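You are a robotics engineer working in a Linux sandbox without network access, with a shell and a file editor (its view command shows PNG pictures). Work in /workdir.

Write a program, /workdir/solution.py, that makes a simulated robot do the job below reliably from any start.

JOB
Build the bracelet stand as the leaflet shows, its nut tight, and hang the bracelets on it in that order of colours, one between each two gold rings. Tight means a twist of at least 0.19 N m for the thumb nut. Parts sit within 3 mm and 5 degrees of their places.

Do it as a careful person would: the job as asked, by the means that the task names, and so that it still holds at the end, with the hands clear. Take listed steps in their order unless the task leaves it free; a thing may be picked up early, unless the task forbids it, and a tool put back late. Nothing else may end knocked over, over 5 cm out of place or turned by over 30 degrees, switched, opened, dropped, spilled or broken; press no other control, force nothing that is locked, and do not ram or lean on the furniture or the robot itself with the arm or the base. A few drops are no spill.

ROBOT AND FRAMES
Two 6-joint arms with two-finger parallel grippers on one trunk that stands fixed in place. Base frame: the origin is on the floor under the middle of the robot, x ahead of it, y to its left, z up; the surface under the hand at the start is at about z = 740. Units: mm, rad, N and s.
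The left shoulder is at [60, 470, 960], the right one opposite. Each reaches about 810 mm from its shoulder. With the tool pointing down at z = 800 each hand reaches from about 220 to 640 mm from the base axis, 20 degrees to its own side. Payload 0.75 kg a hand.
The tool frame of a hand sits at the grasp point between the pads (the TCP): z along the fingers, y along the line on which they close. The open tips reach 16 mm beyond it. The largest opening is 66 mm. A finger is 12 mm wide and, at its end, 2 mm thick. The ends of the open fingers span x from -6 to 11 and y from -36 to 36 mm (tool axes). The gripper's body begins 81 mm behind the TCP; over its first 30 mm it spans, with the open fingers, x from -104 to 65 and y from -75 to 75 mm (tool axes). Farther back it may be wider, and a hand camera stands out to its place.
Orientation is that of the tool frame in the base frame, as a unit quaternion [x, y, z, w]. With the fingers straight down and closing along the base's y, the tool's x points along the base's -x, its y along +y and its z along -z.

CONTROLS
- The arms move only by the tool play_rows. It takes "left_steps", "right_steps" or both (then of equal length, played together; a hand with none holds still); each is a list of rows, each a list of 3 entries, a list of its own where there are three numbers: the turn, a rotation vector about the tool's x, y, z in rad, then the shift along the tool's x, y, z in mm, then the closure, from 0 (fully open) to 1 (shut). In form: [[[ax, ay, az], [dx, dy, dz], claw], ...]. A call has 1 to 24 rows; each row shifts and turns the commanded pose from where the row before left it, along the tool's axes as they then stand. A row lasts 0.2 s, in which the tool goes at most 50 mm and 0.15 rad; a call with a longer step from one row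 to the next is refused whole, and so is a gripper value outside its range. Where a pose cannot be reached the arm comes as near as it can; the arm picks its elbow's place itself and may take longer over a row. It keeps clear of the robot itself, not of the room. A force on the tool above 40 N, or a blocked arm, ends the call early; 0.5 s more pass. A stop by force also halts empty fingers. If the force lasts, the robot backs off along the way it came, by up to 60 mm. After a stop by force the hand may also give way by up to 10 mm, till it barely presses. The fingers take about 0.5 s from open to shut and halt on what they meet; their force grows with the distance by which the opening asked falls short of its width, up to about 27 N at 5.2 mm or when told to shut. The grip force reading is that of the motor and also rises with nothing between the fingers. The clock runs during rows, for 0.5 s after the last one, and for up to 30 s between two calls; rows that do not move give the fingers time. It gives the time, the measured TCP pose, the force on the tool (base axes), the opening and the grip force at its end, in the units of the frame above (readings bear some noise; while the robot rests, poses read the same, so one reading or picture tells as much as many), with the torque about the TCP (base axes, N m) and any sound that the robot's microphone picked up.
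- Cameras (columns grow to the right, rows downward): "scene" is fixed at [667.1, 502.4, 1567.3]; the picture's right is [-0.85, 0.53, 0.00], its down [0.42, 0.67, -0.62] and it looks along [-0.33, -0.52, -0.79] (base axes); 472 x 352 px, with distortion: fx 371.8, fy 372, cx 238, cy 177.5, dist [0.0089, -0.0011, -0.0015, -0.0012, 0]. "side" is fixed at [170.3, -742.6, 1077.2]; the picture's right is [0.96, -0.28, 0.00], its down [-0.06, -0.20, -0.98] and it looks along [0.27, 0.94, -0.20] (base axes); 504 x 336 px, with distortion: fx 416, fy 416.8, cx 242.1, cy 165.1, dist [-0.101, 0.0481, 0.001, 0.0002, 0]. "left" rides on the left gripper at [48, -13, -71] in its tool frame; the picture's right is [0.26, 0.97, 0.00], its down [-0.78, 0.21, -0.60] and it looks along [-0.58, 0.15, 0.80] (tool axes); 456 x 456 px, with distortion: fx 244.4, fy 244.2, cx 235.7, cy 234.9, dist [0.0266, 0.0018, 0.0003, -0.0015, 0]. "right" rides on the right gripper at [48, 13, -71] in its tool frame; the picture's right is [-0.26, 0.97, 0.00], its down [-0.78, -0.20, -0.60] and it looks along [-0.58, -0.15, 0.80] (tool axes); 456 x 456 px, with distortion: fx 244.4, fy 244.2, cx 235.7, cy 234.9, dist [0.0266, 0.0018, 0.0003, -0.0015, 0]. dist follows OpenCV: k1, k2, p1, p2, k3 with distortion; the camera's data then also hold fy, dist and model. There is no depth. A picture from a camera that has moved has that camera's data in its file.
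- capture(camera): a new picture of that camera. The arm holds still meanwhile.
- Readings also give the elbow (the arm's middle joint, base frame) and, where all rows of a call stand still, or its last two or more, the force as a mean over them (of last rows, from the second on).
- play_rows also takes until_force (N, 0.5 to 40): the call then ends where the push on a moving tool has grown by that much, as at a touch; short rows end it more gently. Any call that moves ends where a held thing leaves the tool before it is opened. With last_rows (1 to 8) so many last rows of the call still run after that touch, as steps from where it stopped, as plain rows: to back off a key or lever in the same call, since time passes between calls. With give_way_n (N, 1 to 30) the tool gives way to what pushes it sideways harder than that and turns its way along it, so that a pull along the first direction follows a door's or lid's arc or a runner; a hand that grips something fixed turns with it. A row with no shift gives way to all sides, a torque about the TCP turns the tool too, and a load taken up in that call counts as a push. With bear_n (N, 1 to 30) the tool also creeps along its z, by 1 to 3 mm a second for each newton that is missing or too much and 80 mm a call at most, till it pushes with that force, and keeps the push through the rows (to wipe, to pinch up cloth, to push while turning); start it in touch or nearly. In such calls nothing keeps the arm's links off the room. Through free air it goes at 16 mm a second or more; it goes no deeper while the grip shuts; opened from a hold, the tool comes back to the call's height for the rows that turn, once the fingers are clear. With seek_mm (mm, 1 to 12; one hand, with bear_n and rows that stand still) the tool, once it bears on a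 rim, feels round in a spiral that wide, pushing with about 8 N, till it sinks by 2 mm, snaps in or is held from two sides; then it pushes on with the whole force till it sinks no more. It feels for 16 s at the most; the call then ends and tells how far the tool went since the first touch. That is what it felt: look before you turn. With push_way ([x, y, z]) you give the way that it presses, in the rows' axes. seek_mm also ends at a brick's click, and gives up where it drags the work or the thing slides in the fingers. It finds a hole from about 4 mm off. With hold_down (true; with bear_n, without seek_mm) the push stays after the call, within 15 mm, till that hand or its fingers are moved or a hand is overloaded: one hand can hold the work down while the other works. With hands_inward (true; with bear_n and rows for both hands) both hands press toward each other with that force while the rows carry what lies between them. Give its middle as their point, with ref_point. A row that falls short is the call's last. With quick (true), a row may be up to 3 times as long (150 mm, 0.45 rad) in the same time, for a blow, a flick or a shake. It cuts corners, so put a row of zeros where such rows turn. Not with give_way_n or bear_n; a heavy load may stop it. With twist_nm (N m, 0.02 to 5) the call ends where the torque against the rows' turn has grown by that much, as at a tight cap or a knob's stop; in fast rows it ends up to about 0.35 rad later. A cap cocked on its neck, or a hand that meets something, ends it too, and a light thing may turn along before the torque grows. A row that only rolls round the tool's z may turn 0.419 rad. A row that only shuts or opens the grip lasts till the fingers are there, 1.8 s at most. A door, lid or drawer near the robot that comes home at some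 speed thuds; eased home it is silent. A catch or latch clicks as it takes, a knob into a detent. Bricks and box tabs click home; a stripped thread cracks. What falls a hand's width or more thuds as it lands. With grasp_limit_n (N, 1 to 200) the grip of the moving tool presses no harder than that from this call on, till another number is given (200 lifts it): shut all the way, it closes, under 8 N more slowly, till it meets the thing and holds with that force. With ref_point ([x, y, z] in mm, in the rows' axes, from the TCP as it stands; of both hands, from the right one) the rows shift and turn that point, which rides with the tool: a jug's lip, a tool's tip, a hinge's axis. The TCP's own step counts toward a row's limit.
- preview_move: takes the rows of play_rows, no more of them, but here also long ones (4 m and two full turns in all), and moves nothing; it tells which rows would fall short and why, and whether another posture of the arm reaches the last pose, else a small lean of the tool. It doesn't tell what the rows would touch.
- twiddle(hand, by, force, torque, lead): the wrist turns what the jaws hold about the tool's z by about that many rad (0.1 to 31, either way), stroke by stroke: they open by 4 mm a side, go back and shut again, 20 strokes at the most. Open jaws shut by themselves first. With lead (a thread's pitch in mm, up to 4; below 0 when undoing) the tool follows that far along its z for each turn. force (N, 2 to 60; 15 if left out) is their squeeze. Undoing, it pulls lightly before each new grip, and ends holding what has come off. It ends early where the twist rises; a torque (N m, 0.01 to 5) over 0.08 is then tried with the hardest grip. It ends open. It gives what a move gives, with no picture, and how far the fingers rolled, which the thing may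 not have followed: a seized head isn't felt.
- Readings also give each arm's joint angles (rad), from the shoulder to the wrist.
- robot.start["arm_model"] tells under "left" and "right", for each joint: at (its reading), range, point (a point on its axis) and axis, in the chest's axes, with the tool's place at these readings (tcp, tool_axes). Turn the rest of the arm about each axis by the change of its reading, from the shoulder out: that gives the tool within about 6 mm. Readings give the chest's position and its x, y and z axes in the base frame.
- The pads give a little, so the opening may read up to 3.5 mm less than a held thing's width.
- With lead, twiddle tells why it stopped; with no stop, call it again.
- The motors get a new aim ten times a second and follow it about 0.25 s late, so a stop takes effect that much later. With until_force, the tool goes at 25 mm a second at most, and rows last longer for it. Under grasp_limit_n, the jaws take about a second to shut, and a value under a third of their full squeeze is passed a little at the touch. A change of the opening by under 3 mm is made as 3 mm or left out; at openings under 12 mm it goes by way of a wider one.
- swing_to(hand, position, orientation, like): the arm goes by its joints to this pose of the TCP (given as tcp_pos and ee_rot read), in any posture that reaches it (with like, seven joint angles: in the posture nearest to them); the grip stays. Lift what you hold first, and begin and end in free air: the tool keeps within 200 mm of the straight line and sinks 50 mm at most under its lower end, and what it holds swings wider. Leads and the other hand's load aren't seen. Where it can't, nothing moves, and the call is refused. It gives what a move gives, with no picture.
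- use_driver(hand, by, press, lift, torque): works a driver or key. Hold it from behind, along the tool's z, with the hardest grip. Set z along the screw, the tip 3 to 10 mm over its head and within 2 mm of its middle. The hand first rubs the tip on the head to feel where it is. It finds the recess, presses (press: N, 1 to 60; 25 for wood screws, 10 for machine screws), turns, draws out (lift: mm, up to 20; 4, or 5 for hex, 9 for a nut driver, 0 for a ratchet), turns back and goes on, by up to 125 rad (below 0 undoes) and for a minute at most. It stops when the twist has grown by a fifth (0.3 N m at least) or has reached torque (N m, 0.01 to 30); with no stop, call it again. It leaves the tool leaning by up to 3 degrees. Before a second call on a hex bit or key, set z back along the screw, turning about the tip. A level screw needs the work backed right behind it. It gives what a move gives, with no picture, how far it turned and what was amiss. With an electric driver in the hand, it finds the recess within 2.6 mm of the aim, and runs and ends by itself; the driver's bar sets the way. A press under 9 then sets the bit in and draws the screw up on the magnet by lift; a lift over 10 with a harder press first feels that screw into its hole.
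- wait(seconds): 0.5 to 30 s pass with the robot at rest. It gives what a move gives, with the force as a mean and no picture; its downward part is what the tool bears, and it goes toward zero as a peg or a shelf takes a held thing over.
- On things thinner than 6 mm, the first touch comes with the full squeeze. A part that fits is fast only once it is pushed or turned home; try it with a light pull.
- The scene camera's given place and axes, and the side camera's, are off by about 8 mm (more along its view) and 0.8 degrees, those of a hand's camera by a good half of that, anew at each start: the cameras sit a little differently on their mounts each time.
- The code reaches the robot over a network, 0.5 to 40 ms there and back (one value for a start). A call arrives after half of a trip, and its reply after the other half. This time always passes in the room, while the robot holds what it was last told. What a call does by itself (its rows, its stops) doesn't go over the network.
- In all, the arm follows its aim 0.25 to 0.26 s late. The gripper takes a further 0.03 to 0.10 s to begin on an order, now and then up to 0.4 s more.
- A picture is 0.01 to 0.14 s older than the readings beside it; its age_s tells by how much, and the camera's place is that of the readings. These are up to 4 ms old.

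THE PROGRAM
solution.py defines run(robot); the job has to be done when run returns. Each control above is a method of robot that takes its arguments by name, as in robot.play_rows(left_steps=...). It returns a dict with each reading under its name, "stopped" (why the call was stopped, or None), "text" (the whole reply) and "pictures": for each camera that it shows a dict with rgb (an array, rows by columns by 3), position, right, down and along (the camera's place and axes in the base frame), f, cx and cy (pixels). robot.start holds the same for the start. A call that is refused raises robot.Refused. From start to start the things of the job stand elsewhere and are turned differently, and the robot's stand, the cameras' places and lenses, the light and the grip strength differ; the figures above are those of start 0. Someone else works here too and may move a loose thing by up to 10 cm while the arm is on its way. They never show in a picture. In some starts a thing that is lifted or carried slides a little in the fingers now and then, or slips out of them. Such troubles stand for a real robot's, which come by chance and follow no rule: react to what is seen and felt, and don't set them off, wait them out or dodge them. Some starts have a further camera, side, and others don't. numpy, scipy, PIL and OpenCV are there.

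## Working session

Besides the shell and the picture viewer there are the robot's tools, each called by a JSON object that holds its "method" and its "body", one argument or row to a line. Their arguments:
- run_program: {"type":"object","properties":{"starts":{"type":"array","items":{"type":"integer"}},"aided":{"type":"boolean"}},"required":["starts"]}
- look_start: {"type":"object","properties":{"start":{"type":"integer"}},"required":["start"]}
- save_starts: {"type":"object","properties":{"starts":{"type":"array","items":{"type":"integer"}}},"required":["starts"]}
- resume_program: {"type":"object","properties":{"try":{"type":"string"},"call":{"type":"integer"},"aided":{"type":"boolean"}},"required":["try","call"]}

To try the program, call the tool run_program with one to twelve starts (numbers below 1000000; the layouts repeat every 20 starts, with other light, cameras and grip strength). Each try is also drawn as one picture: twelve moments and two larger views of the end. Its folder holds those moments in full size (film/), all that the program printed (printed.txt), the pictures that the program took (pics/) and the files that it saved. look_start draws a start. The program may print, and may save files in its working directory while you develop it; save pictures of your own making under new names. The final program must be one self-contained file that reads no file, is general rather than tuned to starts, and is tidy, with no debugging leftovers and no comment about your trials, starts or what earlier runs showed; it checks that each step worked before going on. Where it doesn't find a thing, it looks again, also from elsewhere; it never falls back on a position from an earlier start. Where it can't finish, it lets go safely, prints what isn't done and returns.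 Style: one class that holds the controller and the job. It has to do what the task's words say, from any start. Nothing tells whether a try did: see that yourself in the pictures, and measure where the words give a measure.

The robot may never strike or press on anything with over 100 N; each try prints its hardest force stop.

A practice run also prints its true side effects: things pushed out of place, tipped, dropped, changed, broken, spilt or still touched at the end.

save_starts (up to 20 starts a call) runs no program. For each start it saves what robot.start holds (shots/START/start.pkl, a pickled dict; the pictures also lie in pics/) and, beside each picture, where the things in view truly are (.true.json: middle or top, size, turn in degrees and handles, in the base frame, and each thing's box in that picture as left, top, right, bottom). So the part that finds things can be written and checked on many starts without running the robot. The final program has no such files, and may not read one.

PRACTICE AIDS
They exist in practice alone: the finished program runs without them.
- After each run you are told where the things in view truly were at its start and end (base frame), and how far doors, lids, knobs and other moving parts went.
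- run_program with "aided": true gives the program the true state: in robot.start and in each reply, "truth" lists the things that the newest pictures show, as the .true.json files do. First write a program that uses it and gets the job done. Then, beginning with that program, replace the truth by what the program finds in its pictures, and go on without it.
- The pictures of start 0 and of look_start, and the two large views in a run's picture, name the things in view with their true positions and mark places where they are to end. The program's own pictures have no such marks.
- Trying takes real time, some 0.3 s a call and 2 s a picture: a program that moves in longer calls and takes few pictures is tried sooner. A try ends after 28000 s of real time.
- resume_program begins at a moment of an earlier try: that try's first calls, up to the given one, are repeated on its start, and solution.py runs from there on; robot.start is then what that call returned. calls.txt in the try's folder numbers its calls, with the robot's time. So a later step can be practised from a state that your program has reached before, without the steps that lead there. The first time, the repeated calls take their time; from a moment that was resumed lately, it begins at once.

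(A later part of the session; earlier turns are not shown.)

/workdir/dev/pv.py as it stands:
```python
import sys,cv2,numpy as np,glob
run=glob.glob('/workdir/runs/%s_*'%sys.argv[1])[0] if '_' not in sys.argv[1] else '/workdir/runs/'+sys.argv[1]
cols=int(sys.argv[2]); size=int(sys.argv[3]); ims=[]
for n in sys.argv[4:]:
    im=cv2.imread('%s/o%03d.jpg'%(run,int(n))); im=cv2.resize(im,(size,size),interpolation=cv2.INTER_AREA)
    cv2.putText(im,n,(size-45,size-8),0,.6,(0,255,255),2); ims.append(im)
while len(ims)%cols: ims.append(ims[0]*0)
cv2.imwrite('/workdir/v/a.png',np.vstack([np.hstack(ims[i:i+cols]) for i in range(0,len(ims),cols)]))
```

```bash
cd /workdir; df -h . | tail -1; du -sh runs; ls runs/027_start3/pics | head -4; cat runs/027_start3/log.txt | grep pic | cut -c1-120; python3 dev/pv.py 027 4 400 216 219 222 224 226 229 232 235
```

```text
/dev/vda        252G  2.8G   79G   4% /
1.2G	runs
464_left.json
464_left.png
473_left.json
473_left.png
[ 644.4] pick left green 24 [-5.9  0.  -8.1]
[ 655.7]   pic 216 left  board:0.68/159/0 green:0.56/48/-5
[ 659.2]   pic 217 left  board:0.72/160/0 green:0.59/51/-9
[ 662.3]   pic 218 left  board:0.72/141/0 green:0.63/55/-9
[ 664.0]   pic 219 left  board:0.73/146/0 green:0.63/55/-12
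[ 665.5]   pic 220 left  board:0.74/156/0 green:0.71/32/-2
[ 669.0]   pic 221 left  board:0.77/180/0 green:0.58/53/-21
[ 674.6]   pic 222 left  board:0.40/12/0 green:0.55/50/-23
[ 674.6] pick right green 25 [ 0.1  8.8 -4.8]
[ 683.7]   pic 223 right board:0.68/162/0 green:0.60/63/-13
[ 686.2]   pic 224 right board:0.62/131/0 green:0.61/59/-12
[ 689.2]   pic 225 right board:0.69/136/0 green:0.64/63/-14
[ 690.7]   pic 226 right board:0.77/81/0 green:0.58/54/-1
[ 694.9]   pic 227 right board:0.78/81/0 green:0.57/55/-29
[ 712.6]   pic 228 right board:0.90/81/0 bar:0.55/58/4 green:0.54/51/-15
[ 715.2]   pic 229 right board:0.74/45/0 bar:0.53/74/6 green:0.53/50/-21
[ 717.9]   pic 230 right board:0.92/46/0 bar:0.60/77/-9 green:0.54/43/-20
[ 722.6]   pic 231 right foot:0.94/24/-2 bar:0.69/152/-2 green:0.54/40/4
[ 724.3]   pic 232 right foot:0.88/20/-4 bar:0.67/163/-2 green:0.57/39/-16
[ 725.9]   pic 233 right board:0.95/14/0 foot:0.90/64/-3 bar:0.69/160/-9 green:0.64/52/-5
[ 728.8]   pic 234 right board:0.63/35/0 foot:0.94/66/-3 bar:0.62/180/35 green:0.61/53/-12[ WARN:0@0.067] global loadsave.cpp:275 findDecoder imread_('/workdir/runs/027_start3/o235.jpg'): can't open/read file: check file path/integrity
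Traceback (most recent call last):
  File "/workdir/dev/pv.py", line 5, in <module>
    im=cv2.imread('%s/o%03d.jpg'%(run,int(n))); im=cv2.resize(im,(size,size),interpolation=cv2.INTER_AREA)
                                                   ~~~~~~~~~~^^^^^^^^^^^^^^^^^^^^^^^^^^^^^^^^^^^^^^^^^^^^^
cv2.error: OpenCV(4.12.0) /io/opencv/modules/imgproc/src/resize.cpp:4208: error: (-215:Assertion failed) !ssize.empty() in function 'resize'
```

View /workdir/v/a.png

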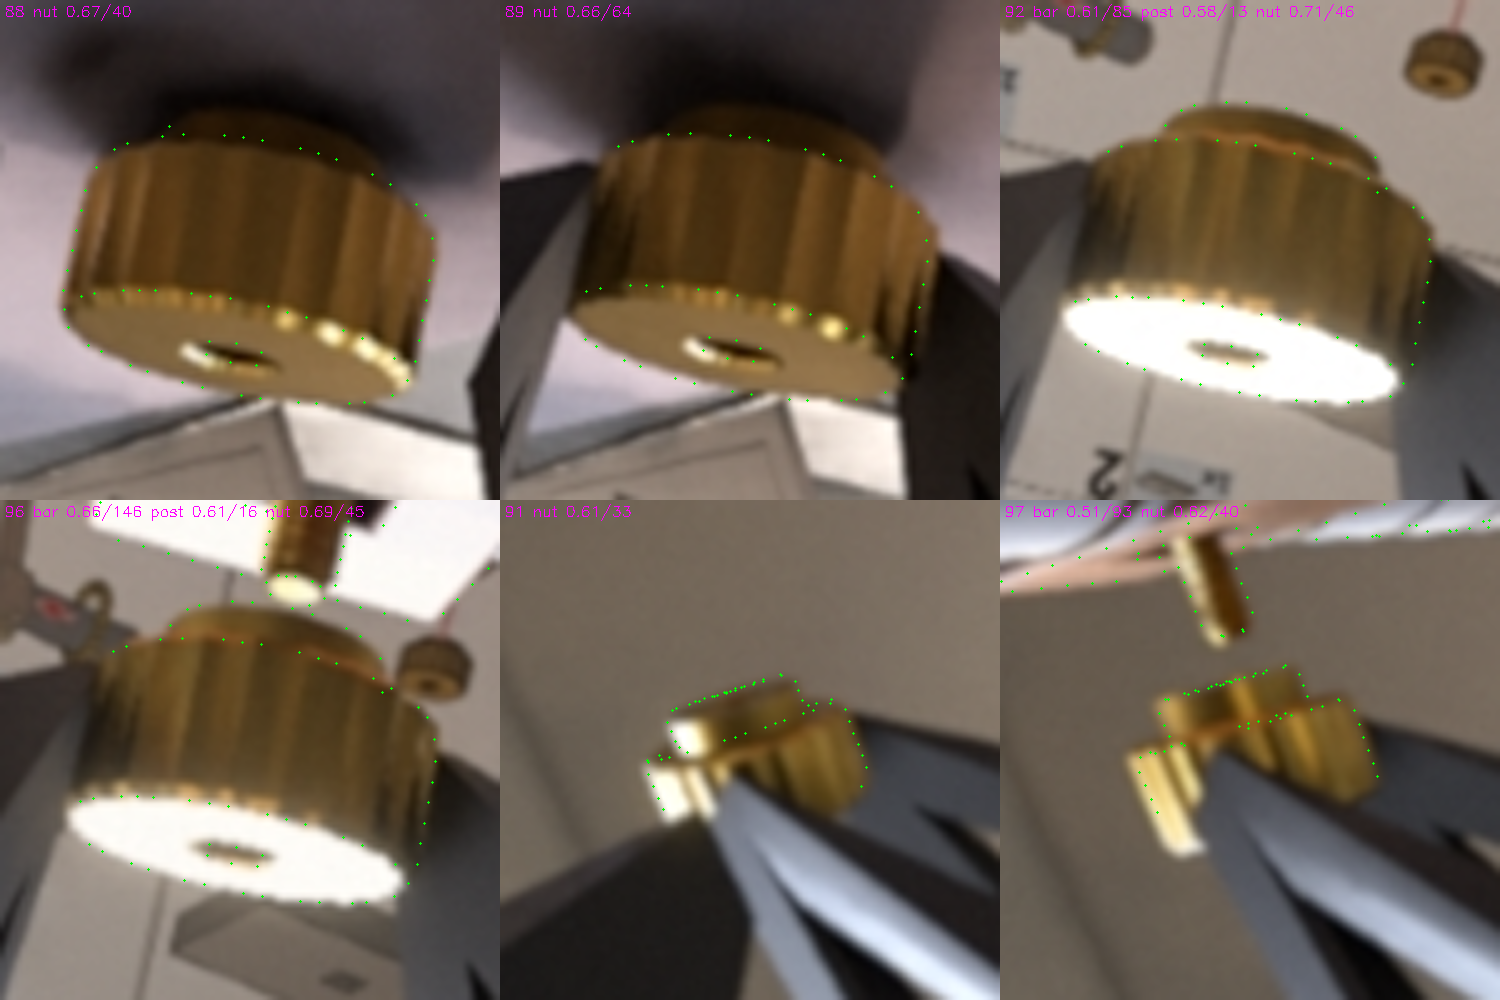

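```bash
cd /workdir; python3 dev/pv.py 027 3 500 216 222 224 229 232 234
```

```text
(no output)
```

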